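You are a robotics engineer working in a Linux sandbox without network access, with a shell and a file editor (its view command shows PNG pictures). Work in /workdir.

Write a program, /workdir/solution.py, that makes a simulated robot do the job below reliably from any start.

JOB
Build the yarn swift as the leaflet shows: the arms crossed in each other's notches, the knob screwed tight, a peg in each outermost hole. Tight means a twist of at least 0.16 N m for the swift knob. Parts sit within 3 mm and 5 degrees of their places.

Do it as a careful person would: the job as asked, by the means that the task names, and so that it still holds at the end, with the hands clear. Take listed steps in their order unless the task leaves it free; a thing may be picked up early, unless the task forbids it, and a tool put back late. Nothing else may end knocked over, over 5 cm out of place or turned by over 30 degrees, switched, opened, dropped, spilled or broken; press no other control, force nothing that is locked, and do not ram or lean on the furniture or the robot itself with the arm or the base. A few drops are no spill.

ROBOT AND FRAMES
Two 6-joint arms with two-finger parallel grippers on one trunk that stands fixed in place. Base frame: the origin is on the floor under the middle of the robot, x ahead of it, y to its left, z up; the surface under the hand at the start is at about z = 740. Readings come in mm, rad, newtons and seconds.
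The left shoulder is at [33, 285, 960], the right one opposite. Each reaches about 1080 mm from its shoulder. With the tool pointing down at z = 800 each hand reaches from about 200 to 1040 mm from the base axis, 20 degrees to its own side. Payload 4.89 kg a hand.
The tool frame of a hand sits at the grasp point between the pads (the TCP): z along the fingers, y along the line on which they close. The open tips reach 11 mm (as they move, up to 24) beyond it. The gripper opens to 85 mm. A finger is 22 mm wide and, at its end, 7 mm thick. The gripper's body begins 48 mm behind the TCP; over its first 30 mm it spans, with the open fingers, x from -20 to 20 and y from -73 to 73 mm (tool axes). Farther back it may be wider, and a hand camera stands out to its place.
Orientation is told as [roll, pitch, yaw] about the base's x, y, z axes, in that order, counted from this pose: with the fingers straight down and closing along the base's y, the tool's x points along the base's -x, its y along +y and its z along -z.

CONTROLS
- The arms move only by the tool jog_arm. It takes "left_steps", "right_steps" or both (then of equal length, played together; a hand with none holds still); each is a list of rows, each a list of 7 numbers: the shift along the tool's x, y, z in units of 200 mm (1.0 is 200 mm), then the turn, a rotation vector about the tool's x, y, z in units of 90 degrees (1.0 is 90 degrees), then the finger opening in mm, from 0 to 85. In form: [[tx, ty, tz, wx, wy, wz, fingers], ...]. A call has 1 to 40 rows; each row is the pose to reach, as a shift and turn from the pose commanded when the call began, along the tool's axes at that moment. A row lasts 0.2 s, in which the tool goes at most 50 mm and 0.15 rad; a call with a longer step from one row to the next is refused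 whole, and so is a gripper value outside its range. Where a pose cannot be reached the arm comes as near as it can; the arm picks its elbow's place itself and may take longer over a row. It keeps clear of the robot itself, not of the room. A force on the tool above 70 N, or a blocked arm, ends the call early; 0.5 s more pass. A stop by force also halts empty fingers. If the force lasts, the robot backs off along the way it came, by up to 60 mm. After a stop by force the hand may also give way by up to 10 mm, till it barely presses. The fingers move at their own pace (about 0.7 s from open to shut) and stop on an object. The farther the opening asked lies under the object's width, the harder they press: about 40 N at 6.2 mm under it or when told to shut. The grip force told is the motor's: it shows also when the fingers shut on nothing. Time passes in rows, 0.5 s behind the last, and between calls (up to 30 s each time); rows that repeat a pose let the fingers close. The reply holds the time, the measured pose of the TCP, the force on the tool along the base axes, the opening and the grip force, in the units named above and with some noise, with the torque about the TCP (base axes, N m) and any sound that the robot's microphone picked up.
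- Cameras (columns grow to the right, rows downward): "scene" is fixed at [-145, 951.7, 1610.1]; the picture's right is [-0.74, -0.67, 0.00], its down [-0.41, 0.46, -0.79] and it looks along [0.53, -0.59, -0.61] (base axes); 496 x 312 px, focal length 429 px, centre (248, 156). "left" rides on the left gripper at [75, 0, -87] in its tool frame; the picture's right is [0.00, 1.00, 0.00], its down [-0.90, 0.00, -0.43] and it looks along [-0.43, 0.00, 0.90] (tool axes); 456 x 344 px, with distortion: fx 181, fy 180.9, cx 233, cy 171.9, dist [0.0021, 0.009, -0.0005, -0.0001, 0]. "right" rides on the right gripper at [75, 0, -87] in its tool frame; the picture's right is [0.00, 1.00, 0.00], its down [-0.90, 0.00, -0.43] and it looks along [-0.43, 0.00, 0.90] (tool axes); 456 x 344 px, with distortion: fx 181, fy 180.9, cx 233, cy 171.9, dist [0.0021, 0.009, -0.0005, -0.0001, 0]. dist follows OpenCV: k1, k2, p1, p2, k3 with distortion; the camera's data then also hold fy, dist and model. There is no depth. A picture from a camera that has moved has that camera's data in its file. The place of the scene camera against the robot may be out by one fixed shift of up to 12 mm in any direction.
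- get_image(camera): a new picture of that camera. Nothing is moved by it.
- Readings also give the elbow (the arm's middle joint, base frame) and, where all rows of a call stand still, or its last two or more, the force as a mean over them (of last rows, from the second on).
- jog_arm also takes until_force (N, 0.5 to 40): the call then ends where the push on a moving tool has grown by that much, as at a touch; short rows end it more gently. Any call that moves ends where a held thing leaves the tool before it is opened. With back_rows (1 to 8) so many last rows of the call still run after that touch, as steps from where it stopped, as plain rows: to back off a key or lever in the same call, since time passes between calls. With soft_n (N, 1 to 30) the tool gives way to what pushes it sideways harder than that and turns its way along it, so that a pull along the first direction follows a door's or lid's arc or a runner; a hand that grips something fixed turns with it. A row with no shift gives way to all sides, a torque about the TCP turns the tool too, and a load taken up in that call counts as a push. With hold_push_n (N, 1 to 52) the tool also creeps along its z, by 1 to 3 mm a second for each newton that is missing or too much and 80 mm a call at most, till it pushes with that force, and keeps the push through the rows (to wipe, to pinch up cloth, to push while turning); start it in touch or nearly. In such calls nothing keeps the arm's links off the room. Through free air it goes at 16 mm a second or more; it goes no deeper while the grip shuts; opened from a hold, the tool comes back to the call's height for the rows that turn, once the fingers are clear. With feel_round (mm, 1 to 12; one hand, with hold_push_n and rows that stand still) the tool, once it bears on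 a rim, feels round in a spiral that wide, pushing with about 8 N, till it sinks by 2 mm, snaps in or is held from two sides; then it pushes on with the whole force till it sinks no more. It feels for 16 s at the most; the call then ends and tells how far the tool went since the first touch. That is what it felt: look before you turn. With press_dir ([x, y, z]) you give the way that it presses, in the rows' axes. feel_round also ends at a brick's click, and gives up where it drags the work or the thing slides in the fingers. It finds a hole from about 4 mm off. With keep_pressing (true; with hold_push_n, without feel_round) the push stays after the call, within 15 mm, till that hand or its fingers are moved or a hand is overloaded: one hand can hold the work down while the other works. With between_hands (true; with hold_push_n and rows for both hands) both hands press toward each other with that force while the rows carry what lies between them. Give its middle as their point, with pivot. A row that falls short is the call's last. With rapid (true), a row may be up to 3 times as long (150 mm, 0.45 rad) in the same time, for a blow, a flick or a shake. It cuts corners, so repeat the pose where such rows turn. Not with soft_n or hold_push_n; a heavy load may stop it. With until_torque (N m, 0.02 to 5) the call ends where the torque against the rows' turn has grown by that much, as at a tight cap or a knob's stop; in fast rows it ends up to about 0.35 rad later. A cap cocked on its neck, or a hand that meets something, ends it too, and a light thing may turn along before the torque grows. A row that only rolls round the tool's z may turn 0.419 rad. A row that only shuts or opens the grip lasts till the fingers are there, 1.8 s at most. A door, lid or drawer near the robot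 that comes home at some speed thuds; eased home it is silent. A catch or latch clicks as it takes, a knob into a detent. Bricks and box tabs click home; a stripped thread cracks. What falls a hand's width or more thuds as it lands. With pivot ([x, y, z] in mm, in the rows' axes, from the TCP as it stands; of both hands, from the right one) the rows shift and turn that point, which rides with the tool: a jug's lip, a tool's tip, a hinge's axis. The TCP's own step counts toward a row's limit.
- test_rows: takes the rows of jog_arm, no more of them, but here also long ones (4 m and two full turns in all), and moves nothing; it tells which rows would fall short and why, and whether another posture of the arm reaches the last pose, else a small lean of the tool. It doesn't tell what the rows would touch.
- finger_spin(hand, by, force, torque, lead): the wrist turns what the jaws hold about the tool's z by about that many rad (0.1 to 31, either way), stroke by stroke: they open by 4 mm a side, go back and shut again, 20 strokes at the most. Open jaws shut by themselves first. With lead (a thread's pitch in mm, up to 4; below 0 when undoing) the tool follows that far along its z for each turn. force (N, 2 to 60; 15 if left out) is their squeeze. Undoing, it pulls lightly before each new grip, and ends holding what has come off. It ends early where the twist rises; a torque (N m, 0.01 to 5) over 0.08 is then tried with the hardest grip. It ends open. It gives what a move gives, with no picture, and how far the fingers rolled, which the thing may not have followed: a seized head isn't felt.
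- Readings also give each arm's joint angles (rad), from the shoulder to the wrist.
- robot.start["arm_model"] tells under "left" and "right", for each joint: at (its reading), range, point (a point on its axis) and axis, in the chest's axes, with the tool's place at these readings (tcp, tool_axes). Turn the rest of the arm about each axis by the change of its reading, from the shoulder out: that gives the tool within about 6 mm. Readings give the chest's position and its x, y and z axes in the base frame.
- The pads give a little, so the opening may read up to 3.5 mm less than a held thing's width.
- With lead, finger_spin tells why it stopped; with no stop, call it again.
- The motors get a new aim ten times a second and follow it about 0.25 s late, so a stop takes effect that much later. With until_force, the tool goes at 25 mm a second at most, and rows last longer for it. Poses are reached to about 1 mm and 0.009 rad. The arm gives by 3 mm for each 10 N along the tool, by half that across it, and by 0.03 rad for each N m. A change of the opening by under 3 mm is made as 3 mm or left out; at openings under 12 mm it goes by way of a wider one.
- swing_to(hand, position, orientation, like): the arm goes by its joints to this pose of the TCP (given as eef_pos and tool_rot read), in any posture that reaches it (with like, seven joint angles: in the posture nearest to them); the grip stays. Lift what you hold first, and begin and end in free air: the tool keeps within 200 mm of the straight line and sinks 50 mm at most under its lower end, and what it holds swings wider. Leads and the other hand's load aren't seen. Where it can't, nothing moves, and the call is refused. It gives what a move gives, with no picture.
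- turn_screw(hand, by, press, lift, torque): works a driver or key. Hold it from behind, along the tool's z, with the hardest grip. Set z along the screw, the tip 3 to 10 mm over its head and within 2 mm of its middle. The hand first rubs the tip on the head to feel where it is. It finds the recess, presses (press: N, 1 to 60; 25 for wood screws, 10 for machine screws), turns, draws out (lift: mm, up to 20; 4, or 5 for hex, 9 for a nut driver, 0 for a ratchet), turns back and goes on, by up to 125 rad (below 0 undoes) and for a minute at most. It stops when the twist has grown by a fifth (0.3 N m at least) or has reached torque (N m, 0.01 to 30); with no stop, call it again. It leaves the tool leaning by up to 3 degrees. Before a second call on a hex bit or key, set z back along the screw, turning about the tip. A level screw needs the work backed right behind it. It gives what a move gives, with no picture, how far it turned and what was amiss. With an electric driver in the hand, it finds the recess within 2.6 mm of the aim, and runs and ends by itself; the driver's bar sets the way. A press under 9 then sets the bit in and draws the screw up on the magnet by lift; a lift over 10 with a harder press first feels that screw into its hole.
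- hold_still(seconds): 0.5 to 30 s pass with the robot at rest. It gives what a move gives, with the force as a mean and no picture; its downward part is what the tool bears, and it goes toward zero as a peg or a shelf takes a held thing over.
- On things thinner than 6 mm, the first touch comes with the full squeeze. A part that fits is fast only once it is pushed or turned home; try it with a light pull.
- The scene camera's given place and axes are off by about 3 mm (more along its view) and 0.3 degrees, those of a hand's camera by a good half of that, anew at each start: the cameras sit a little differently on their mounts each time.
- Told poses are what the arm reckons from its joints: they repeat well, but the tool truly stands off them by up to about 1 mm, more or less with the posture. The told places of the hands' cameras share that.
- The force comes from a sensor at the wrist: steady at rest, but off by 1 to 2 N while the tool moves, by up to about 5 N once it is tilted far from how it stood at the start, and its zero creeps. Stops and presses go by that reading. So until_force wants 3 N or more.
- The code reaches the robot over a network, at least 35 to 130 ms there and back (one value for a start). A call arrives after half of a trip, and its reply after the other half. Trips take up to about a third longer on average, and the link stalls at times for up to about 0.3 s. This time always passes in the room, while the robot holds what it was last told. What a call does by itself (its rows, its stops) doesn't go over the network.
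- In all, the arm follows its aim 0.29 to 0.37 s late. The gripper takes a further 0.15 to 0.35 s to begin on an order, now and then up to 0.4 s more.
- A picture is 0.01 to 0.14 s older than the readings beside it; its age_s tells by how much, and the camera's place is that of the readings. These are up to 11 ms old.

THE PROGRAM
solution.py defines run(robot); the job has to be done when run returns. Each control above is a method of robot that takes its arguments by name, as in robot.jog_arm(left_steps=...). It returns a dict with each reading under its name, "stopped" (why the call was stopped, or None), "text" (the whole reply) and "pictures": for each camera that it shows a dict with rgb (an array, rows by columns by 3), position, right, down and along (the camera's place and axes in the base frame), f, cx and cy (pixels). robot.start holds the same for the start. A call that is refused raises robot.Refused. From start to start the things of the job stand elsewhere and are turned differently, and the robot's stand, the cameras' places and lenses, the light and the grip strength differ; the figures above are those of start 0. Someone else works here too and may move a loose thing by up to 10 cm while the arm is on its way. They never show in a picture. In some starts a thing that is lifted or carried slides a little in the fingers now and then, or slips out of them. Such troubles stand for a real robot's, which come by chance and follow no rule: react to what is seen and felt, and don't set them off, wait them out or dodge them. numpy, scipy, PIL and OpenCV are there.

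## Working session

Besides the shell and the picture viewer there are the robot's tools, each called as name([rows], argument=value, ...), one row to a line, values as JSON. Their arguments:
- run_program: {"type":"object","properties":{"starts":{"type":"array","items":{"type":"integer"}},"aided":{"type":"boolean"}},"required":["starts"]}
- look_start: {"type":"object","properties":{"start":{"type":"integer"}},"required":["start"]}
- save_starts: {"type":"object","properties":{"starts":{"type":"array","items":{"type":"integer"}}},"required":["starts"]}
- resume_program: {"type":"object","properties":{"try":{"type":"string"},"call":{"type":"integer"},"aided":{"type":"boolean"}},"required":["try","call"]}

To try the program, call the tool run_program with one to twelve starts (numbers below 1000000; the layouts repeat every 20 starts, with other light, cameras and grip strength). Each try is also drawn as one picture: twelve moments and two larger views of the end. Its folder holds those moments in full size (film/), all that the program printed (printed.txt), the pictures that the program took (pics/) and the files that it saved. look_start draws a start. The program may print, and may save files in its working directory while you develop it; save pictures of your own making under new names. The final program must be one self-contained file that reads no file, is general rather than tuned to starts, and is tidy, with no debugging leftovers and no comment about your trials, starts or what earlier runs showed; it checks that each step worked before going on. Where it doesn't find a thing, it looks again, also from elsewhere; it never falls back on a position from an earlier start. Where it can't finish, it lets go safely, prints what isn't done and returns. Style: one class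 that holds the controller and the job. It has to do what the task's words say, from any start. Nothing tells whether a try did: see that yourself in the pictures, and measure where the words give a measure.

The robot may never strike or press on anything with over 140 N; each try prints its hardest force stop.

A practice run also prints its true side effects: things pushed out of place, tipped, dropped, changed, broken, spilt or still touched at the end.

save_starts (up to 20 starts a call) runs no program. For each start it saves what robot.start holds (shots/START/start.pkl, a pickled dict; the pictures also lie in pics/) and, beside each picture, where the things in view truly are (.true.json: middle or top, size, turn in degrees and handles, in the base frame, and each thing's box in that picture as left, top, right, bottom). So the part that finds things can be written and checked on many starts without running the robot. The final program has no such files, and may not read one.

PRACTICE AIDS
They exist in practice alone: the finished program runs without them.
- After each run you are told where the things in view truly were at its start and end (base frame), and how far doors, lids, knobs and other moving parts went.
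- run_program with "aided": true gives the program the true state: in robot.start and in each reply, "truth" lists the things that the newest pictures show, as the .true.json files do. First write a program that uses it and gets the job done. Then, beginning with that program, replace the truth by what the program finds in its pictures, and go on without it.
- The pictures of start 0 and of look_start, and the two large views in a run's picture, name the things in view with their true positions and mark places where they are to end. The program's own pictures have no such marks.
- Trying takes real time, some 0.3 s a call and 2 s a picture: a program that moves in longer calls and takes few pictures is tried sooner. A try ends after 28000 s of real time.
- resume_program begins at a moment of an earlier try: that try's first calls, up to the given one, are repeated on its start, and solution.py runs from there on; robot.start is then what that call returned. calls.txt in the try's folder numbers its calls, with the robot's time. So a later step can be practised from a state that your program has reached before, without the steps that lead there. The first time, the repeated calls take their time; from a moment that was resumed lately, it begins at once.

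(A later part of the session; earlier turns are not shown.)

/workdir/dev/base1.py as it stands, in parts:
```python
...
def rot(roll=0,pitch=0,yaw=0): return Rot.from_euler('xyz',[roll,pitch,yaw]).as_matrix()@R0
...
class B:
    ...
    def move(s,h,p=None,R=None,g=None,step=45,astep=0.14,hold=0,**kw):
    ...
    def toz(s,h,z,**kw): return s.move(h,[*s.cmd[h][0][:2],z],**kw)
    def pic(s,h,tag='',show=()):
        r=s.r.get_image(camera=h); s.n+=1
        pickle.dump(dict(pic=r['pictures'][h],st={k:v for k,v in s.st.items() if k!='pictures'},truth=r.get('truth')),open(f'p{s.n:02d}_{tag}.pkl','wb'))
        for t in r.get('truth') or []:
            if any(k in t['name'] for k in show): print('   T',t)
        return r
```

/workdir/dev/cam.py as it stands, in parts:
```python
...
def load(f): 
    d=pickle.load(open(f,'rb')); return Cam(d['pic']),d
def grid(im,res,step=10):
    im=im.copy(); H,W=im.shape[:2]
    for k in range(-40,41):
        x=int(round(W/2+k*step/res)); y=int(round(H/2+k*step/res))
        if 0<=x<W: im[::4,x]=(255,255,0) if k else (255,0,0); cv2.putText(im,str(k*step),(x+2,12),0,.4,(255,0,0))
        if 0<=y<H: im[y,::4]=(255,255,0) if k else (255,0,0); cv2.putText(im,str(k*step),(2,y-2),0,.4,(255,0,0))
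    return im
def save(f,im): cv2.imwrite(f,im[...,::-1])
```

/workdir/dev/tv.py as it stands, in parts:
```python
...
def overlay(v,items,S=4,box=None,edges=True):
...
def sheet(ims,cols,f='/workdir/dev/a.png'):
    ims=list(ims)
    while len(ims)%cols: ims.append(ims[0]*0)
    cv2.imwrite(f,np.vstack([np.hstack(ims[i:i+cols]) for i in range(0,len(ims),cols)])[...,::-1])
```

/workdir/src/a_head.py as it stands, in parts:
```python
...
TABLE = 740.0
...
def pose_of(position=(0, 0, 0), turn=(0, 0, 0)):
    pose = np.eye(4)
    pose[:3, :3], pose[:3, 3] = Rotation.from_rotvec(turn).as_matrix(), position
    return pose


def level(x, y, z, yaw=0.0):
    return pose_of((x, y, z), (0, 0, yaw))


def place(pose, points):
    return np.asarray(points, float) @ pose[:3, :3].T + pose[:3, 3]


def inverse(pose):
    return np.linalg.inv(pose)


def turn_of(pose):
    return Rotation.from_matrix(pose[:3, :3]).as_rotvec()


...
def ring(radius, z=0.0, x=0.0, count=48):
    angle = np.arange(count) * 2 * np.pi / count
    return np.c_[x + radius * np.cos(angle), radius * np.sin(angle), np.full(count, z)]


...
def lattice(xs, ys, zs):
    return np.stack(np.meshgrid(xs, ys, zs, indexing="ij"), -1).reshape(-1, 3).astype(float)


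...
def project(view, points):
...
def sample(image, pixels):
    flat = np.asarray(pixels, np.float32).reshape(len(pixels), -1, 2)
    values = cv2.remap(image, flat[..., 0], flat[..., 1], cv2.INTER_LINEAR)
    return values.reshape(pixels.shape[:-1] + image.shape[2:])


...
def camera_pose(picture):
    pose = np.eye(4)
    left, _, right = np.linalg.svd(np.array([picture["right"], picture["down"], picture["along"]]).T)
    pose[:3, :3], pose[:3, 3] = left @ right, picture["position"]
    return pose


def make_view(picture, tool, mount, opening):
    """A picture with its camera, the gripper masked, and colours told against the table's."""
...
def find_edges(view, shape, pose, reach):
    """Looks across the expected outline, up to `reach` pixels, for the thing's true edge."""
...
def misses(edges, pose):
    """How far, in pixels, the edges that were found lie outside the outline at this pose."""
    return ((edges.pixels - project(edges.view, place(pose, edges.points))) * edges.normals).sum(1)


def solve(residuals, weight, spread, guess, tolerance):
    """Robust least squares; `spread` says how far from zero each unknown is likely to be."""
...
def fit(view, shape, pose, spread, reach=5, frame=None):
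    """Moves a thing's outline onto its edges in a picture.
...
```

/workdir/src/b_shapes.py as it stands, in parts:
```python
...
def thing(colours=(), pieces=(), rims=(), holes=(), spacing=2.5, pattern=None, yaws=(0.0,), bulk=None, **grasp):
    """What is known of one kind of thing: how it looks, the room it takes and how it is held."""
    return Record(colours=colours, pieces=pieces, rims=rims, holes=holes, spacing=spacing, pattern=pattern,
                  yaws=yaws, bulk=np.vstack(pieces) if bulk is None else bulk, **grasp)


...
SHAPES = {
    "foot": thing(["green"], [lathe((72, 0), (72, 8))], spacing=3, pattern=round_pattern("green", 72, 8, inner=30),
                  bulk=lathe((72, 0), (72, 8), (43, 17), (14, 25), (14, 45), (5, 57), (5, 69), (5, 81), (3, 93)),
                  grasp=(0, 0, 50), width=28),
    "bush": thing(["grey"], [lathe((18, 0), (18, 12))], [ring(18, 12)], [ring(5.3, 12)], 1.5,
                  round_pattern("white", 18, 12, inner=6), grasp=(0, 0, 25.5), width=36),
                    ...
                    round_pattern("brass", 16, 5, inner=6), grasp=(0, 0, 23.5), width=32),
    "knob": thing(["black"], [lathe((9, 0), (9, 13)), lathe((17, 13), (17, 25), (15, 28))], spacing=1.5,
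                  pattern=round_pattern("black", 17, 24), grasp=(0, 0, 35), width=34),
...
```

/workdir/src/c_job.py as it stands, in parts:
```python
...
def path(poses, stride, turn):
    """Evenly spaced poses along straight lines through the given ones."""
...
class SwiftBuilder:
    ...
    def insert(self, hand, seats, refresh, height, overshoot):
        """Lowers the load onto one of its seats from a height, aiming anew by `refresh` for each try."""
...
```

View /workdir/runs/010_start4/film.png

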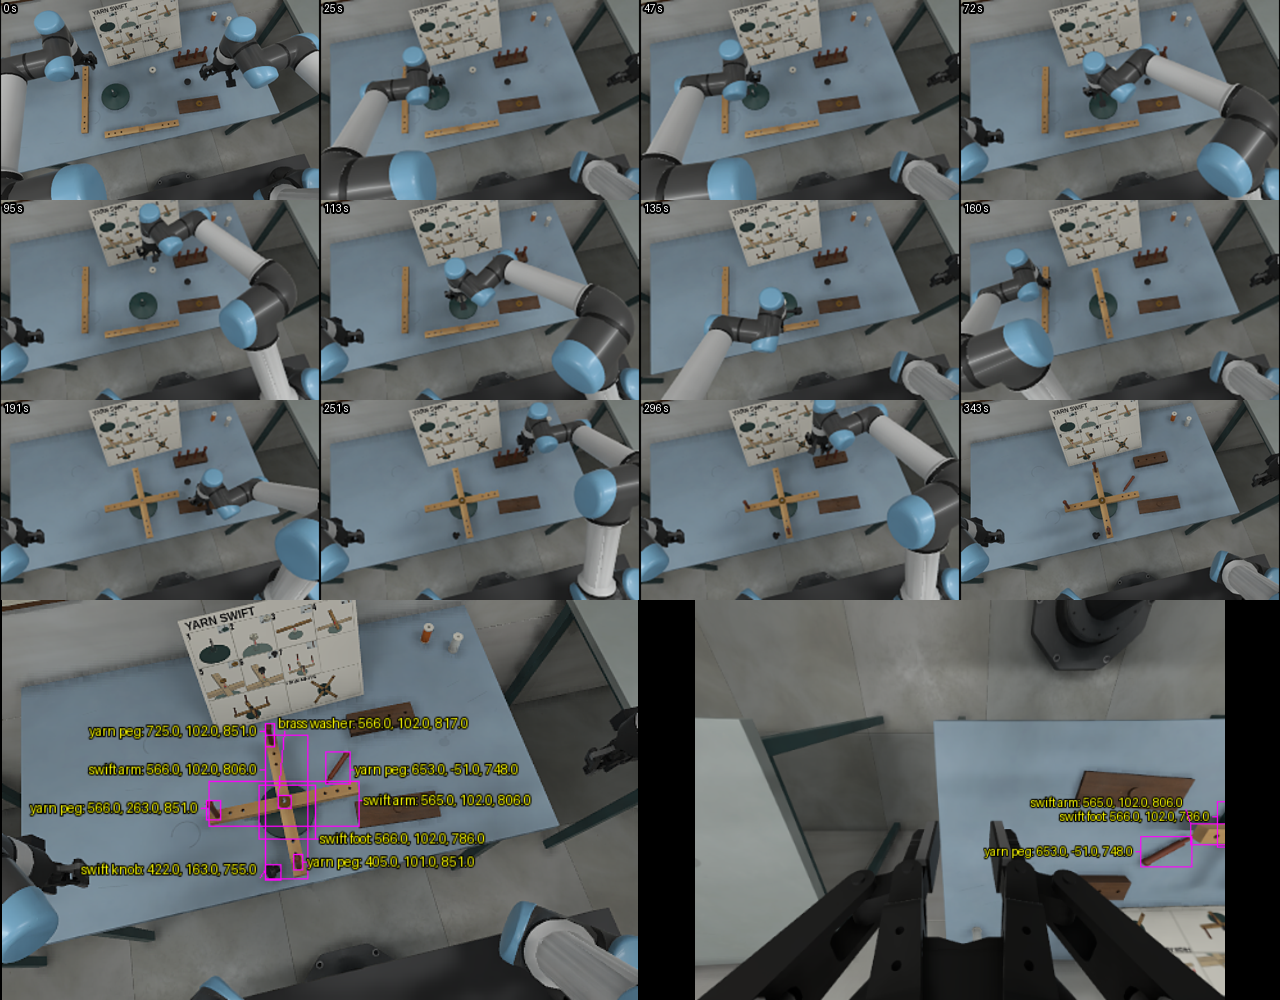

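```bash
cd /workdir && cat > dev/e7.py <<'E'
def run(robot):
    b=B(robot); h='right'
    def cam_at(c,pitch,yaw=0):
        R=rot(0,pitch,np.radians(yaw)); return np.array(c,float)-R@[75,0,-87],R
    def shot(c,pitch,yaw,tag,g=85):
        p,R=cam_at(c,pitch,yaw); b.toz(h,930); b.move(h,[*p[:2],930],R,g=g); b.move(h,p,hold=2); b.pic(h,tag)
    b.move('left',[420,500,1040])
    shot([576,-148,778],-1.1,0,'knob')
    shot([606,-148,815],-.5,0,'knob')
    shot([725,13,815],-.5,0,'bush')
    shot([482,-173,825],-.5,0,'washer')
    b.toz(h,930); b.move(h,[764,-132,930],rot(),g=35); b.toz(h,822); b.move(h,g=0); b.toz(h,930)
    b.move(h,[620,-330,930],rot(0,-1.0,0)); b.toz(h,800); b.move(h,g=40); b.toz(h,930); b.move(h,[640,-330,930],rot(),hold=3)
    r=b.pic(h,'drop',['peg'])
    t=min([t for t in r['truth'] if t['name']=='yarn peg'],key=lambda t:t['centre'][2])
    shot([t['centre'][0],t['centre'][1]+25,815],-.5,-90,'peg')
    b.toz(h,1000); b.move(h,[420,-500,1040],rot())
    h='left'
    shot([520,231,778],-1.1,0,'foot')
    shot([560,231,830],-1.1,0,'foot')
    shot([648,383,825],-.5,0,'upper')
    shot([428,131,825],-.5,0,'lower')
    b.toz(h,1000); b.move(h,[420,500,1040],rot())
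    for h,sg in(('right',-1),):
        for p in ([300,-316,900],[260,-350,900],[230,-420,900],[200,-420,800],[250,-200,900],[200,0,900],[300,-600,800]):
            p0,Ra=b.cmd[h]; d=Ra.T@(np.array(p)-p0)
            print(p,robot.test_rows(**{h+'_steps':[[*map(float,d/200),0,0,0,85]]})['text'][:200])
E
cat dev/base1.py dev/e7.py > solution.py
```

```text
(no output)
```

run_program(starts=[4], aided=true)

```text
start 4: the program ran to its end; ended at 79 s after 59 calls; force stops 0; side effects: none; picture: runs/011_start4/film.png
truly, at the start (base frame, mm): swift foot middle [645.0, 231.0, 786.0], turned 169.0 degrees; bearing bush middle [750.0, 13.0, 746.0], turned -160.0 degrees; swift arm middle [448.0, 131.0, 749.0], turned 87.0 degrees; swift arm middle [668.0, 381.0, 749.0], turned -7.0 degrees; brass washer middle [507.0, -173.0, 758.0], turned -94.0 degrees; yarn peg middle [764.0, -132.0, 799.0], turned -90.0 degrees; yarn peg middle [763.0, -177.0, 799.0], turned -90.0 degrees; yarn peg middle [763.0, -222.0, 799.0], turned -90.0 degrees; yarn peg middle [763.0, -267.0, 799.0], turned -90.0 degrees; swift knob middle [636.0, -148.0, 754.0], turned 127.0 degrees; fittings board middle [507.0, -173.0, 748.0], turned -94.0 degrees; yarn peg block middle [763.0, -200.0, 751.0], turned -90.0 degrees; leaflet middle [935.0, 38.0, 873.0], turned -86.0 degrees
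truly, at the end (base frame, mm): swift foot middle [645.0, 231.0, 786.0], turned 169.0 degrees; bearing bush middle [750.0, 13.0, 746.0], turned -160.0 degrees; swift arm middle [448.0, 131.0, 749.0], turned 87.0 degrees; swift arm middle [668.0, 381.0, 749.0], turned -7.0 degrees; brass washer middle [507.0, -173.0, 758.0], turned -94.0 degrees; yarn peg middle [645.0, -333.0, 748.0], turned -89.0 degrees; yarn peg middle [763.0, -177.0, 799.0], turned -91.0 degrees; yarn peg middle [763.0, -222.0, 799.0], turned -90.0 degrees; yarn peg middle [762.0, -267.0, 799.0], turned -90.0 degrees; swift knob middle [636.0, -148.0, 754.0], turned 127.0 degrees; fittings board middle [507.0, -173.0, 748.0], turned -94.0 degrees
04, -1.101, 0.007] F [-5.2, -3.8, -0.2] T [0.23, -0.36, 0.45] op 85.1 0.2 t 59.0 []
move [631.6 231.  930. ] {} left -> [631.8, 231.6, 929.7] [-0.003, -1.1, 0.007] F [-5.9, -3.5, -0.3] T [0.21, -0.42, 0.39] op 85.1 0.0 t 60.5 []
move [671.6 231.  930. ] {} left -> [671.7, 231.2, 929.9] [-0.003, -1.1, 0.007] F [-5.7, -3.1, -0.8] T [0.18, -0.47, 0.37] op 85.1 0.0 t 61.4 []
move [671.6 231.  857.4] {} left -> [670.7, 231.3, 857.0] [-0.003, -1.101, 0.007] F [-4.6, -3.1, -0.2] T [0.18, -0.32, 0.36] op 85.1 0.0 t 63.0 []
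move [671.6 231.  930. ] {} left -> [671.2, 231.2, 929.5] [-0.003, -1.101, 0.007] F [-5.4, -3.7, -1.0] T [0.23, -0.47, 0.41] op 85.1 0.1 t 64.2 []
move [755.5 383.  930. ] {} left -> [754.7, 383.6, 929.8] [-0.002, -0.501, -0.002] F [-2.1, -1.6, 0.4] T [0.18, -0.23, 0.09] op 85.1 0.0 t 66.0 []
move [755.5 383.  784.6] {} left -> [754.7, 383.8, 784.4] [-0.001, -0.503, -0.002] F [-2.4, -2.4, 0.8] T [0.26, -0.24, 0.16] op 85.1 0.0 t 67.9 []
move [755.5 383.  930. ] {} left -> [754.4, 383.2, 929.7] [-0.001, -0.503, -0.002] F [-2.3, -1.7, 0.0] T [0.19, -0.29, 0.1] op 85.1 0.0 t 69.6 []
move [535.5 131.  930. ] {} left -> [535.2, 130.9, 930.4] [0.001, -0.504, -0.002] F [-1.9, -1.5, 0.7] T [0.15, -0.17, 0.09] op 85.1 0.0 t 72.0 []
move [535.5 131.  784.6] {} left -> [534.8, 131.0, 784.8] [0.002, -0.499, -0.002] F [-2.3, -1.2, 0.8] T [0.12, -0.21, 0.09] op 85.1 0.0 t 73.9 []
move [ 535.5  131.  1000. ] {} left -> [535.6, 130.9, 999.8] [0.0, -0.499, -0.002] F [-2.2, -1.9, 0.2] T [0.21, -0.26, 0.11] op 85.1 0.0 t 75.8 []
move [ 420.  500. 1040.] {} left -> [419.3, 499.6, 1039.9] [-0.002, -0.005, -0.003] F [0.3, -0.2, -0.1] T [0.03, 0.05, 0.0] op 85.1 0.1 t 78.3 []
[300, -316, 900] every row is in reach
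[260, -350, 900] right hand would fall short: row 1 (row 1: the arm would meet the robot's body; short by 5.0 mm and 0.0 rad; no clear posture reaches the last pose from here; it does with the tool turned by [-0.262, 
[230, -420, 900] right hand would fall short: row 1 (row 1: the arm would meet the robot's body; short by 34.0 mm and 0.0 rad; no clear posture reaches the last pose from here; it does with the tool turned by [-0.192,
[200, -420, 800] right hand would fall short: row 1 (row 1: the arm would meet the robot's body; short by 93.0 mm and 0.0 rad; no clear posture reaches the last pose from here; it does with the tool turned by [0.0, 0.
[250, -200, 900] every row is in reach
[200, 0, 900] every row is in reach
[300, -600, 800] every row is in reach
```

```bash
cd /workdir && python3 - <<'E'
import sys; sys.path.insert(0,'dev')
from cam import *
import glob
ims=[]
for f in sorted(glob.glob('runs/011_start4/p*.pkl')):
    if 'drop' in f: continue
    c,d=load(f); ims.append(cv2.resize(c.img[:260,78:388],None,fx=2,fy=2,interpolation=cv2.INTER_CUBIC))
save('dev/a.png',np.vstack([np.hstack(ims[i:i+3]) for i in range(0,len(ims),3)]))
E
```

```text
(no output)
```

View /workdir/dev/a.png

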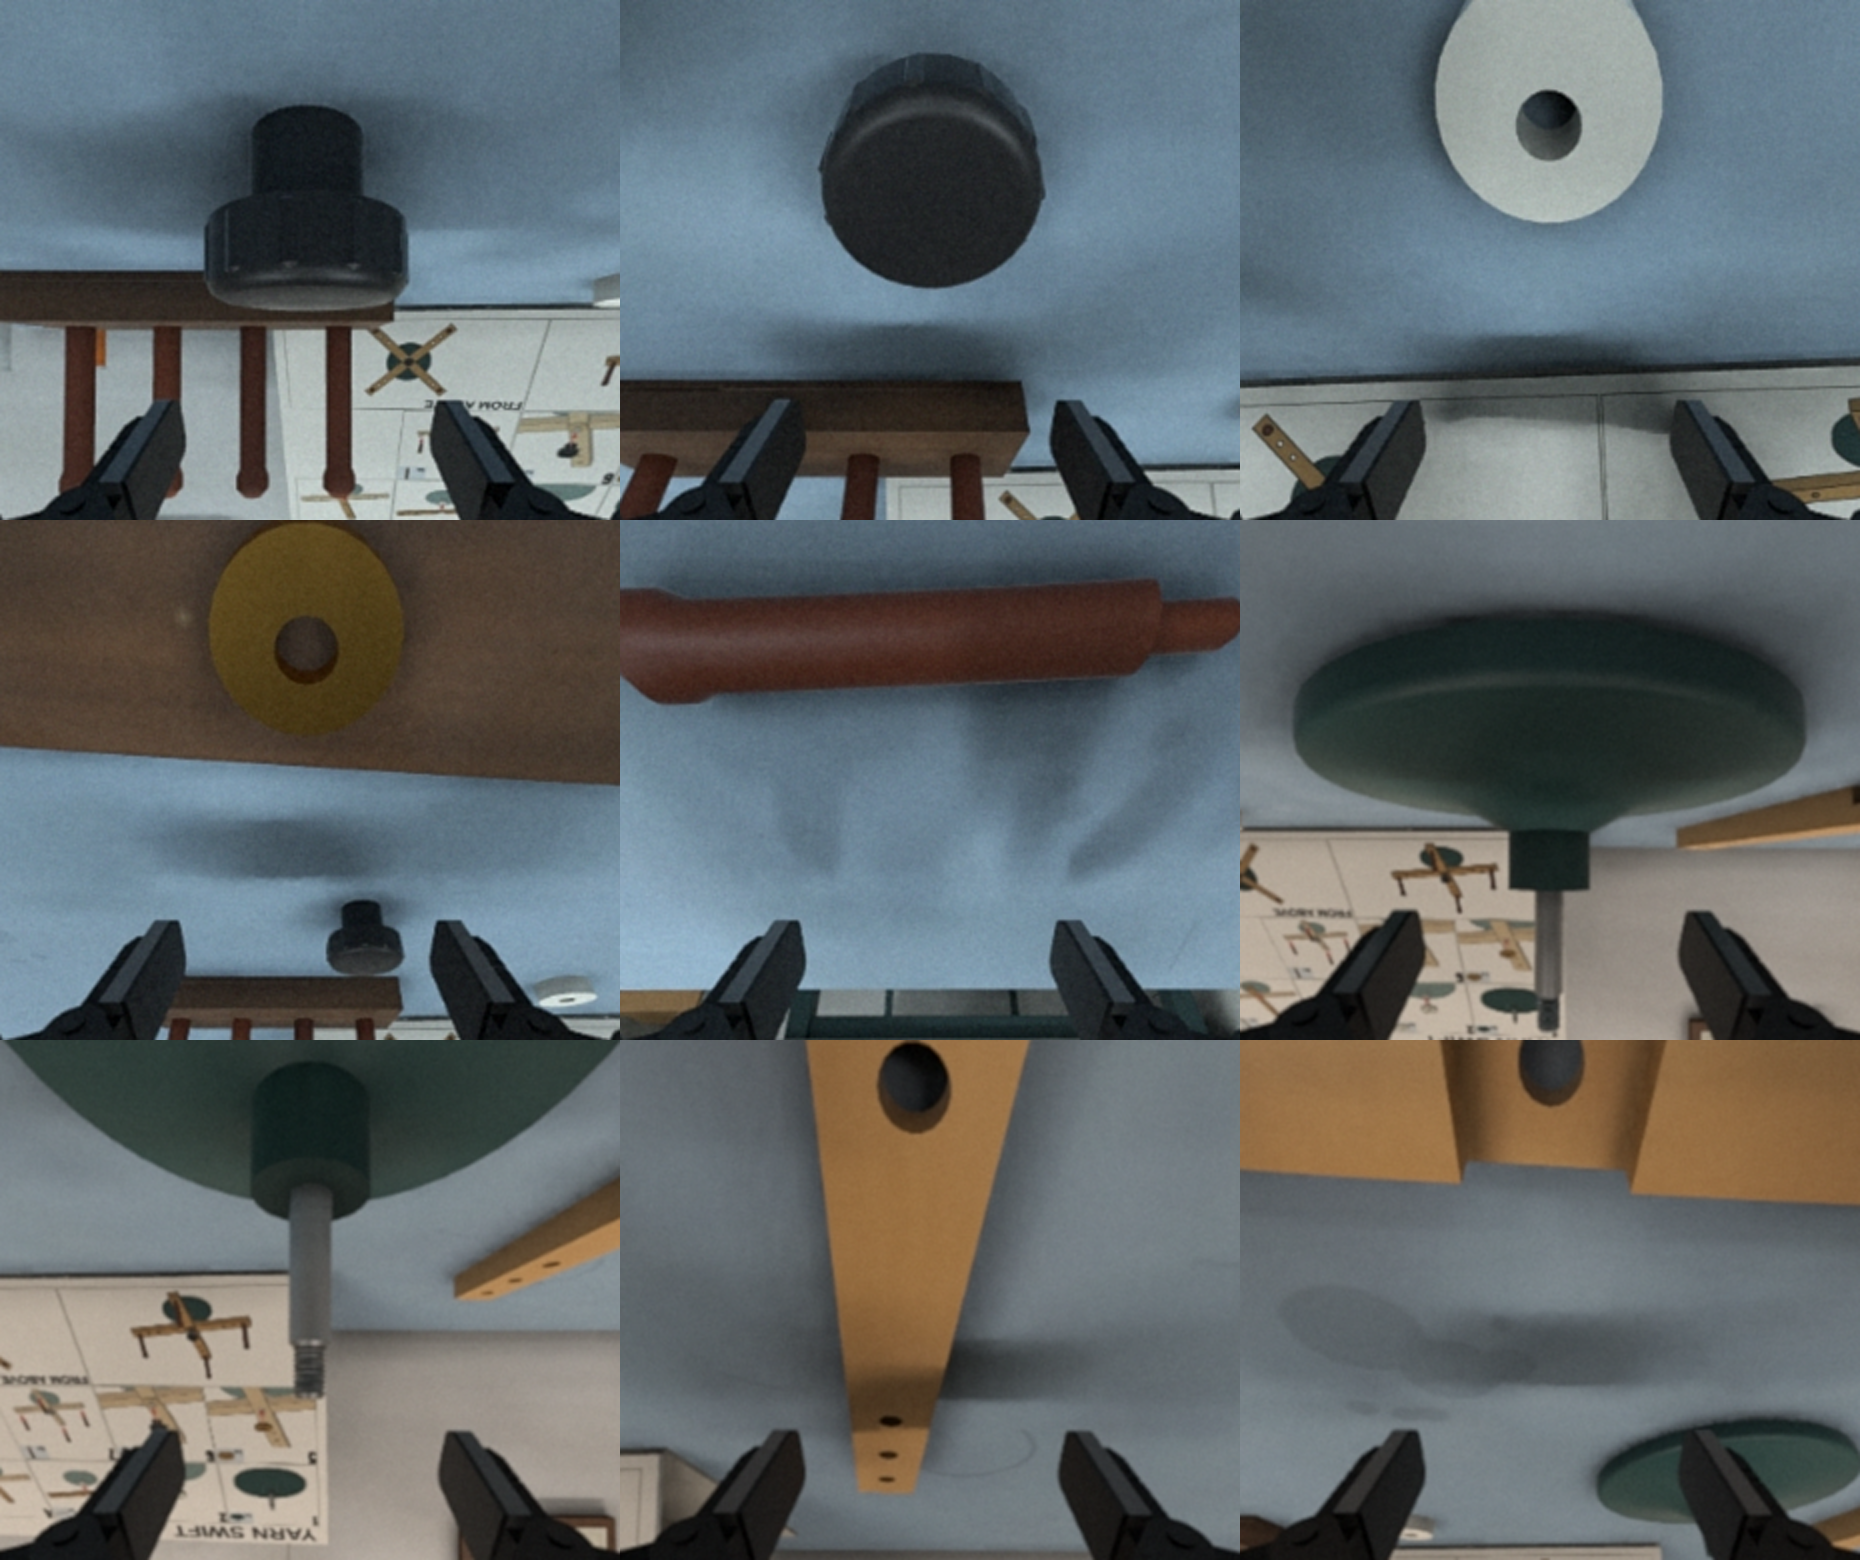

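```bash
cd /workdir && cat >> dev/tv.py <<'E'
def loadr(f,mount=None):
    d=pickle.load(open(f,'rb')); pic=dict(d['pic']); pic['rgb']=cv2.imdecode(pic['rgb'],1)
    v=make_view(pic,d['tool'],d['mount'] if mount is None else mount,d['opening']); v.truth=d['truth']; v.hand=d['hand']; v.raw=pic['rgb']; v.d=Record(**d); return v
def loadp(f,told,mount):
    d=pickle.load(open(f,'rb')); pic=d['pic']; st=d['st']; C=camera_pose(pic)
    h=min(('left','right'),key=lambda h:np.linalg.norm(C[:3,3]-st[h+'_eef_pos']))
    v=make_view(pic,C@inverse(told),mount,st[h+'_opening']); v.truth=d['truth']; v.hand=h; v.raw=pic['rgb']; return v
E
cat > dev/t_geo.py <<'E'
exec(open('/workdir/dev/tv.py').read())
from scipy.optimize import least_squares
np.set_printoptions(precision=2,suppress=True,linewidth=200)
R='/workdir/runs/010_start4/v%03d.pkl'
def sd(view,shape,pose,px):
    # signed distance of pixels to union silhouette
    d=np.full(len(px),1e9)
    for p in shape.pieces:
        hull=cv2.convexHull(project(view,place(pose,p)).astype(np.float32)); d=np.minimum(d,[-cv2.pointPolygonTest(hull,q,True) for q in px.tolist()])
    return d
def fine(*prof): return np.vstack([ring(r,z,count=96) for r,z in prof])
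def shapefit(views,mk,p0,pose0,colours,each=(1,1,1),dil=None,tilt=False):
    """own pose per view, shared shape"""
    p=np.array(p0,float); poses=[fit(v,thing(colours,mk(p),spacing=1),pose0,(4,4,4,0,0,0),14)[0] for v in views]; n=len(p)
    x=np.r_[p,np.zeros(3*len(views)),0]
    for it in range(3):
        sh=thing(colours,mk(x[:n]),spacing=.7)
        P=lambda x,i:pose_of(x[n+3*i:n+3*i+3])@poses[i]
        E=[find_edges(v,sh,P(x,i),4 if it==0 else 2) for i,v in enumerate(views)]
        def res(x):
            sh=thing(colours,mk(x[:n])); return np.concatenate([(sd(e.view,sh,P(x,i),e.pixels)-x[-1])*e.weight for i,e in enumerate(E)]+[x[n:-1]*.05,[x[-1]*30],(x[:n]-p)*.2])
        x=least_squares(res,x,loss='soft_l1',f_scale=.2,diff_step=None,x_scale=1,jac=lambda x:np.stack([(res(x+.02*e)-res(x-.02*e))/.04 for e in np.eye(len(x))],1),max_nfev=12).x
    print('shape',x[:n],'dil %.2f'%x[-1],[P(x,i)[:3,3]-pose0[:3,3] for i in range(len(views))],'rms %.2f'%np.sqrt(np.mean(res(x)**2)))
    return [(v,thing(colours,mk(x[:n]),spacing=1),P(x,i)) for i,v in enumerate(views)]
if __name__=='__main__':
    dl=pickle.load(open(R%13,'rb')); dr=pickle.load(open(R%24,'rb'))
    for d in(dl,dr): c=inverse(d['told'])@d['mount']; print(c[:3,3],np.degrees(turn_of(c)),d['mount'][:3,3],d['told'][:3,3])
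    G=sorted(glob.glob('/workdir/runs/011_start4/p*.pkl'))
    L=lambda i:loadp(G[i],dl['told'],dl['mount']); Rr=lambda i:loadp(G[i],dr['told'],dr['mount'])
    out=shapefit([L(6)],lambda p:[fine((72,0),(72,p[0]),(p[1],p[2]),(p[3],p[4]))],[8,70,10,40,15],level(645,231,740),['green'])
    out+=shapefit([Rr(0),Rr(1)],lambda p:[fine((p[0],0),(p[0],15)),fine((p[1],p[2]),(p[1],p[3]),(p[4],p[5]),(p[6],28))],[9.5,16.7,14,25,15.5,27,13],level(636,-148,740),['black'])
    sheet([overlay(v,[(s,P)],S=3,box=800) [100:700,:] if i==0 else overlay(v,[(s,P)],S=4,box=600)[:,:] [:, :][:600] for i,(v,s,P) in enumerate(out)],3)
E
python3 dev/t_geo.py
```

```text
[-0.48  2.53  3.21] [-0.3  -0.1  -0.08] [ 71.66   0.17 -85.24] [ 75.33   0.65 -87.05]
[ 0.61 -1.   -1.88] [-0.07  0.12  0.02] [ 77.51   1.61 -88.37] [ 75.8   1.  -87.1]
shape [ 7.39 70.84  9.06 12.65 21.47] dil 0.00 [array([2.43, 0.14, 2.29])] rms 0.73
shape [ 9.56 17.02 16.28 25.5  16.38 26.93 14.94] dil 0.00 [array([0.07, 1.3 , 0.12]), array([ 0.25,  1.38, -1.27])] rms 0.54
```

View /workdir/dev/a.png

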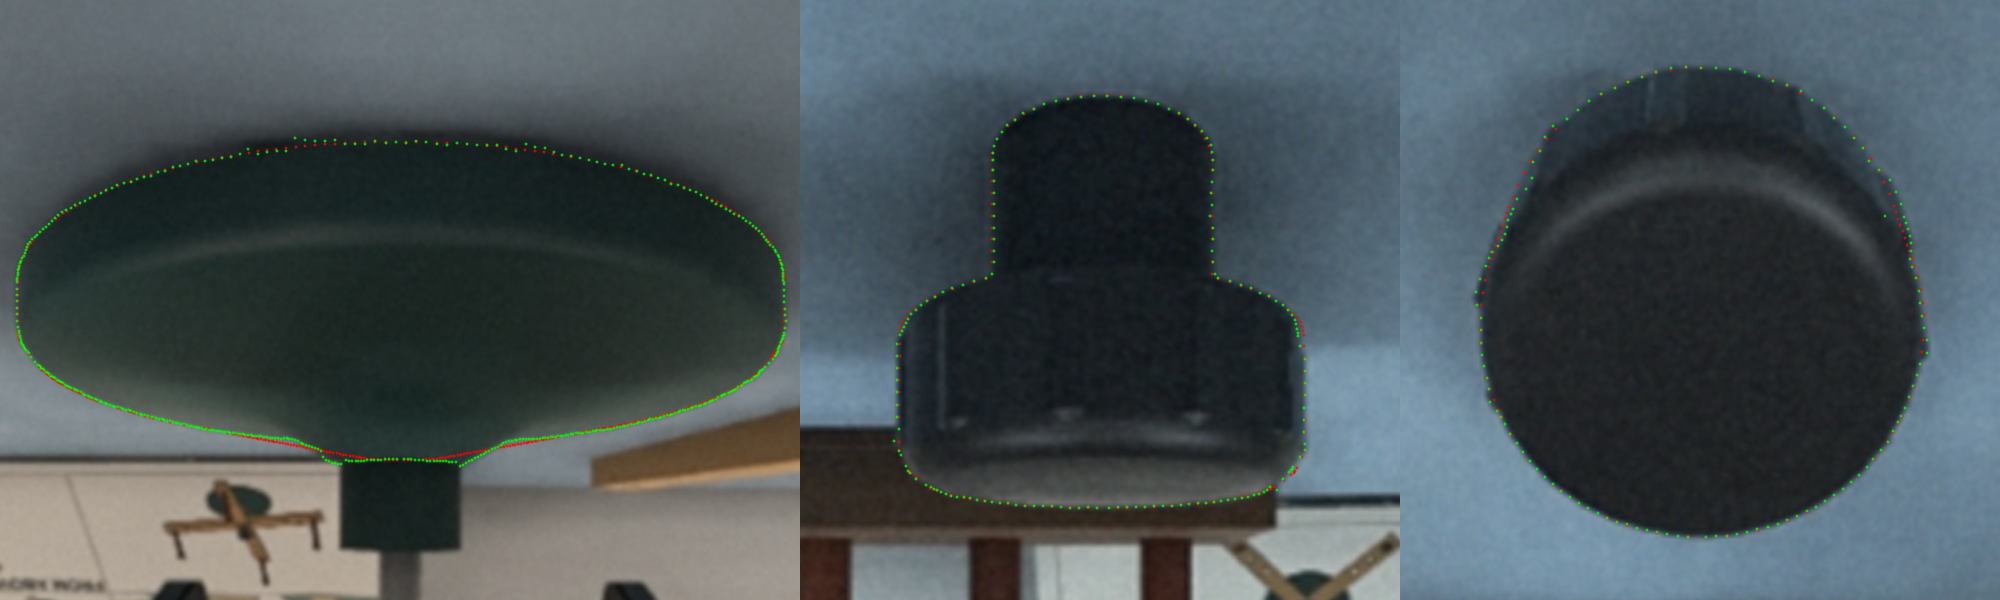

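```bash
cd /workdir && python3 - <<'E'
__name__='x'
exec(open('/workdir/dev/t_geo.py').read())
dl=pickle.load(open(R%13,'rb')); dr=pickle.load(open(R%24,'rb'))
G=sorted(glob.glob('/workdir/runs/011_start4/p*.pkl'))
L=lambda i:loadp(G[i],dl['told'],dl['mount']); Rr=lambda i:loadp(G[i],dr['told'],dr['mount'])
v=Rr(5)
def rect(v,o,ex,ey,W,H,res):
    a=(np.arange(int(W/res))+.5)*res-W/2; b=(np.arange(int(H/res))+.5)*res-H/2
    P=np.array(o,float)+a[None,:,None]*np.array(ex,float)+b[:,None,None]*np.array(ey,float)
    im=sample(v.raw,project(v,P)); im=(255*(im/255.)**.7).astype(np.uint8)
    sys.path.insert(0,'dev'); import cam
    return cam.grid(im,res,5)
o=np.array([645,-333,748.]); ray=o-v.camera[:3,3]; ex=np.array([1,-0.02,0]); ey=np.cross(ray,ex); ey/=np.linalg.norm(ey)
a=rect(v,o,ex,ey,120,28,1/15)
w=L(7); b=rect(w,[645,231,812],[0,0,1],[0,1,0],60,20,1/30)
cv2.imwrite('dev/a.png',np.vstack([a,b])[...,::-1])
def circ(v,c,r,z,col,hole):
    out=[]
    sh=thing(col,[ring(200,0)[:3]*0.001] if hole else [ring(r,0)],holes=[ring(r,0)] if hole else [],spacing=.5)
    P=fit(v,sh,level(*c,z),(3,3,0,0,0,0),10)[0]; e=find_edges(v,sh,P,3)
    pts=[]
    g=lattice(np.arange(-r-3,r+3,.05),np.arange(-r-3,r+3,.05),[0]); from scipy.spatial import cKDTree
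    i=cKDTree(project(v,place(P,g))).query(e.pixels)[1]; q=g[i,:2]
    A=np.c_[2*q,np.ones(len(q))]; s=np.linalg.lstsq(A,(q**2).sum(1),rcond=None)[0]; rr=np.sqrt(s[2]+s[0]**2+s[1]**2)
    return np.round(rr,2),np.round(P[:2,3]+s[:2],2), np.round(np.median(np.linalg.norm(q-s[:2],axis=1)),2)
print('bush',circ(Rr(2),(750,14),5.2,752,['grey'],1),circ(Rr(2),(750,14),18,752,['grey'],0))
print('washer',circ(Rr(3),(507,-172),5.2,761,['brass'],1),circ(Rr(3),(507,-172),16,761,['brass'],0))
print('upper',circ(L(8),(668,381),5.2,758,['beech'],1))
E
```

```text
bush (np.float64(5.27), array([749.5 ,  14.27]), np.float64(5.27)) (np.float64(17.76), array([749.46,  14.31]), np.float64(17.75))
washer (np.float64(5.24), array([ 507.61, -172.22]), np.float64(5.34)) (np.float64(15.87), array([ 507.51, -172.25]), np.float64(15.84))
upper (np.float64(5.35), array([669.36, 381.33]), np.float64(5.35))
```

View /workdir/dev/a.png

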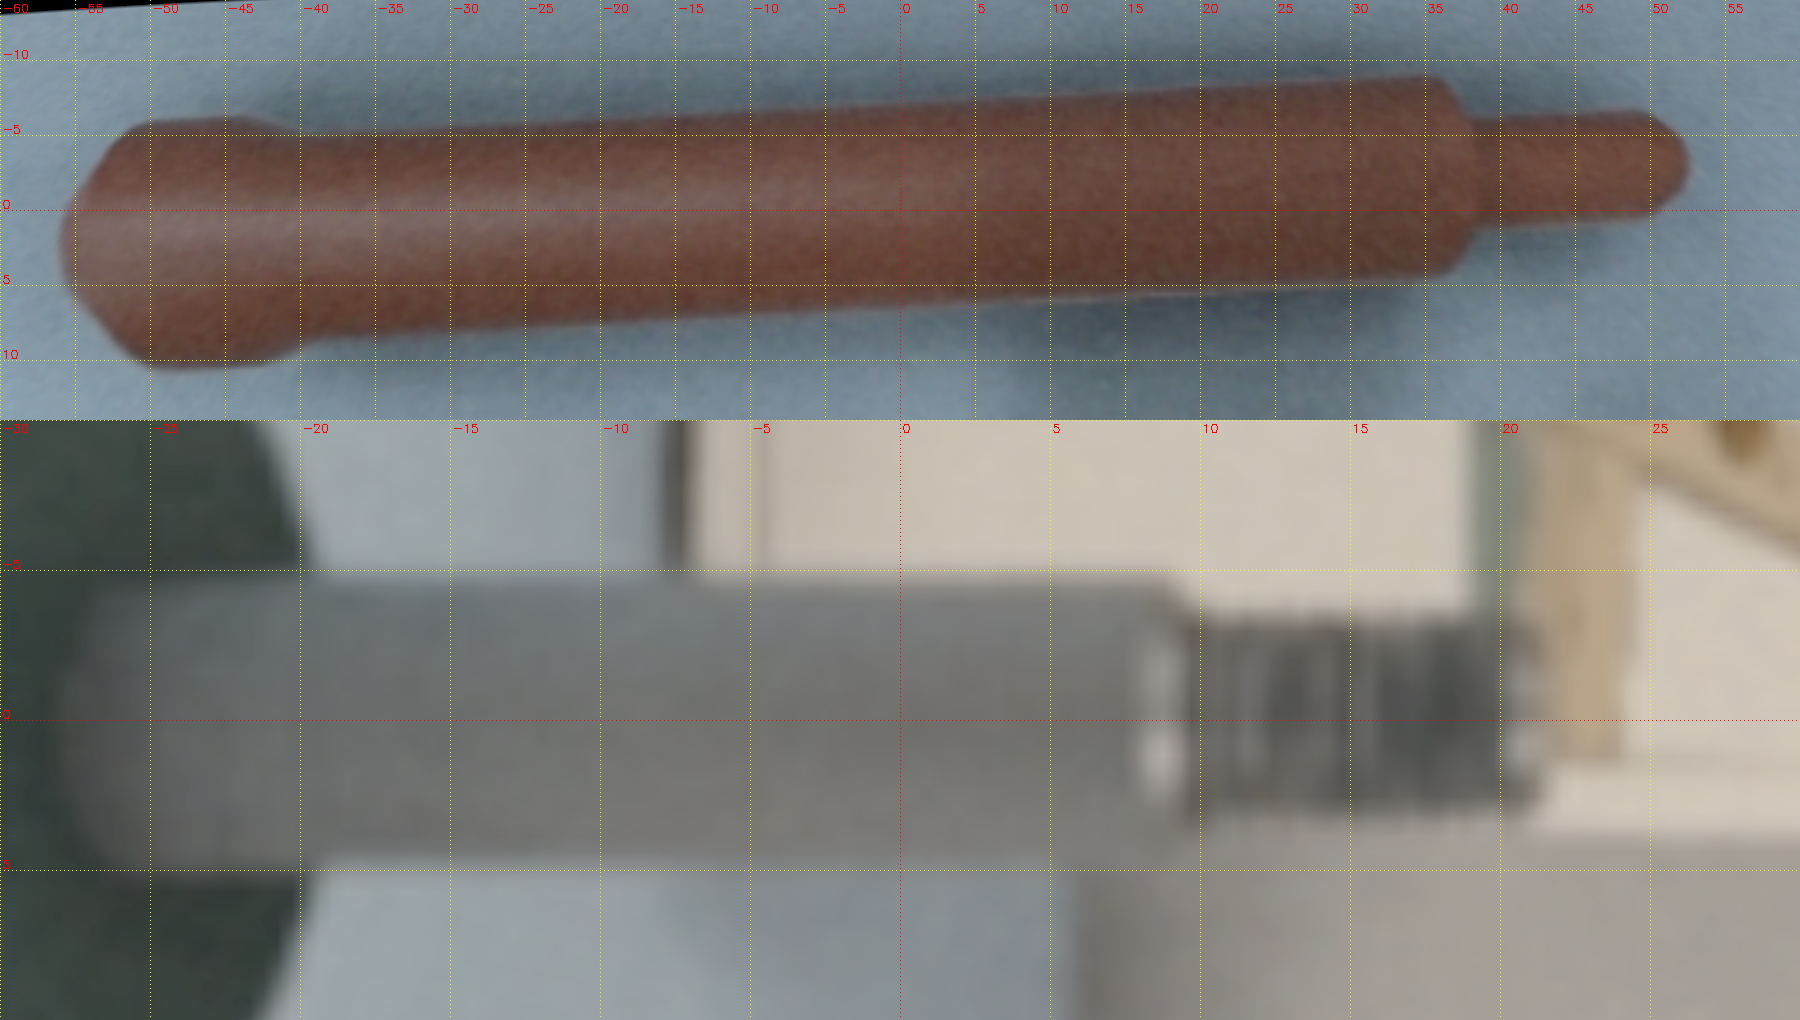

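```bash
cd /workdir && python3 - <<'E'
__name__='x'
exec(open('/workdir/dev/t_geo.py').read())
dl=pickle.load(open(R%13,'rb')); dr=pickle.load(open(R%24,'rb'))
G=sorted(glob.glob('/workdir/runs/011_start4/p*.pkl'))
Rr=lambda i:loadp(G[i],dr['told'],dr['mount'])
v=Rr(5)
mk=lambda p:[fine((p[0],0),(p[1],p[2]),(p[1],17)),fine((p[3],p[4]),(p[3],92)),fine((p[3],p[5]),(8.5,p[6]),(8.5,p[7]),(p[8],104))]
p0=[2.2,3.6,2,6.8,16,89,93,100,5]
P=level(645,-333,747.7,np.radians(-3.5))@pose_of(turn=(0,-np.pi/2+.015,0))@pose_of((0,0,-52))
P,q=fit(v,thing(['red'],mk(p0),spacing=.7),P,(4,4,4,.0,.003,.05),14); print(q,place(P,(0,0,52)))
out=shapefit([v],mk,p0,P,['red'])
print(place(out[0][2],(0,0,52)))
im=overlay(v,[out[0][1:]],S=4); cv2.imwrite('dev/a.png',im[:500,:,::-1])
E
cat > dev/t_cal.py <<'E'
exec(open('/workdir/dev/tv.py').read())
np.set_printoptions(precision=2,suppress=True,linewidth=200)
nm={'foot':'swift foot','bush':'bearing bush','washer':'brass washer','knob':'swift knob','lower':'swift arm','upper':'swift arm','peg':'yarn peg','block':'yarn peg block'}
def calib(views,told,foot,shape,dil=.2):
    x,y=foot[:2,3]
    for v in views: v.camera=v.tool@told
    edges=[find_edges(v,shape,fit(v,shape,foot,(5,5,3,0,0,0),8)[0],2) for v in views]
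    mount=lambda c:told@pose_of(c[:3],c[3:6])
    def residuals(c):
        for e in edges: e.view.camera=e.view.tool@mount(c)
        return np.concatenate([misses(e,level(x+c[6],y+c[7],TABLE))-c[8] for e in edges])
    c,spread=np.zeros(9),np.array([2,2,3,.004,.004,.004,5,5,dil]); w=.1*np.concatenate([e.weight for e in edges])
    for t in(5,1.5): c=solve(residuals,w,spread,c,t)
    return mount(c),c,np.percentile(np.abs(residuals(c)),80)
if __name__=='__main__':
  for run in sys.argv[1:]:
    V=[loadr(f) for f in sorted(glob.glob(run+'/v*.pkl'))]
    for h in('left','right'):
        vs=[v for v in V if v.hand==h and v.d.who.endswith('calibrate')]
        M,c,r=calib(vs,vs[0].d.told,vs[0].d.at['foot'],SHAPES['foot'])
        print(run,h,M[:3,3]-vs[0].d.told[:3,3],np.degrees(c[3:6]),'dil %.2f res %.2f'%(c[8],r))
        prev=None; line=''
        for i,v in enumerate(V):
            if v.hand==h and v.d.who.endswith('pick/locate') and V[i-1].d.who.endswith('pick/locate') and 'peg' not in v.d.who:
                k=min((k for k in v.d.at if k in nm and k!='block'),key=lambda k:np.linalg.norm(v.d.at[k][:2,3]-v.tool[:2,3]))
                v.camera=v.tool@M; P,q=fit(v,SHAPES[k],v.d.at[k],(4,4,4,0,0,.03*(k in('lower','upper'))),7)
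                t=[t for t in v.truth or [] if t['name']==nm[k]]
                if t:
                    t=min(t,key=lambda t:np.linalg.norm(t['centre'][:2]-P[:2,3])); T=np.r_[t['centre'][:2],t['foot_top_z'][0]]
                    P2=P.copy(); P2[2,3]=T[2]; P2=fit(v,SHAPES[k],P2,(4,4,0,0,0,.03*(k in('lower','upper'))),4)[0]
                    line+=f'  {k} dz {P[2,3]-T[2]:.1f} {P2[:2,3]-T[:2]} q{q:.2f}'
        print(line)
E
sed -i 's/\[lathe((72, 0), (72, 8))\]/[lathe((72, 0), (72, 7.4), (70.8, 9.1))]/; s/\[lathe((9, 0), (9, 13)), lathe((17, 13), (17, 25), (15, 28))\]/[lathe((9.5, 0), (9.5, 16)), lathe((16.9, 16), (16.9, 25.5), (16.3, 27), (14.9, 28))]/' src/b_shapes.py
python3 dev/t_cal.py runs/010_start4 runs/010_start5 runs/010_start13
```

```text
0.9285714285714286 [ 644.15 -332.89  747.57]
shape [  2.64   3.65   1.55   6.67  15.61  90.05  95.05 100.05   5.06] dil -0.00 [array([-0.15, -0.2 , -0.29])] rms 0.36
[ 644.   -333.09  747.28]
runs/010_start4 left [-3.68 -0.48  2.35] [-0.3  -0.1  -0.08] dil 0.05 res 0.25
  foot dz 0.1 [0.37 0.46] q1.00  lower dz -1.8 [-0.03  1.09] q1.00  upper dz -1.5 [-0.78  0.87] q0.99
runs/010_start4 right [ 1.7   0.61 -0.75] [-0.07  0.12  0.02] dil 0.02 res 0.22
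  bush dz -2.3 [-1.37  1.67] q0.90  washer dz -2.4 [-0.32  0.9 ] q0.84  knob dz -1.9 [-0.9   1.56] q0.96
runs/010_start5 left [-0.21  0.53  3.51] [-0.06  0.02 -0.01] dil 0.07 res 0.19
  lower dz -1.3 [-0.99  0.13] q1.00  upper dz -1.3 [-1.7   0.18] q1.00
runs/010_start5 right [-0.36  0.62  1.99] [-0.04  0.04 -0.04] dil 0.07 res 0.24
  bush dz -3.1 [-0.88 -0.62] q0.92  washer dz -1.7 [-0.73 -0.96] q0.81  knob dz -2.5 [-1.   -0.58] q1.00
runs/010_start13 left [-1.01 -0.19  1.46] [-0.04  0.1   0.04] dil 0.06 res 0.24
  lower dz -1.5 [-0.29 -0.71] q1.00  upper dz -1.7 [-2.64 -0.9 ] q1.00  washer dz -2.9 [-0.96 -1.  ] q0.89  washer dz -3.2 [-1.2  -1.17] q0.94  washer dz -3.6 [-0.85 -1.01] q0.98  washer dz -3.6 [-0.86 -0.94] q1.00  washer dz -3.7 [-0.93 -1.05] q1.00  washer dz -3.4 [-0.95 -0.91] q1.00  washer dz -3.5 [-0.82 -1.05] q1.00
runs/010_start13 right [-1.5  -1.82 -1.83] [-0.26  0.    0.03] dil 0.01 res 0.19
  bush dz -2.6 [-0.06 -0.96] q0.85
```

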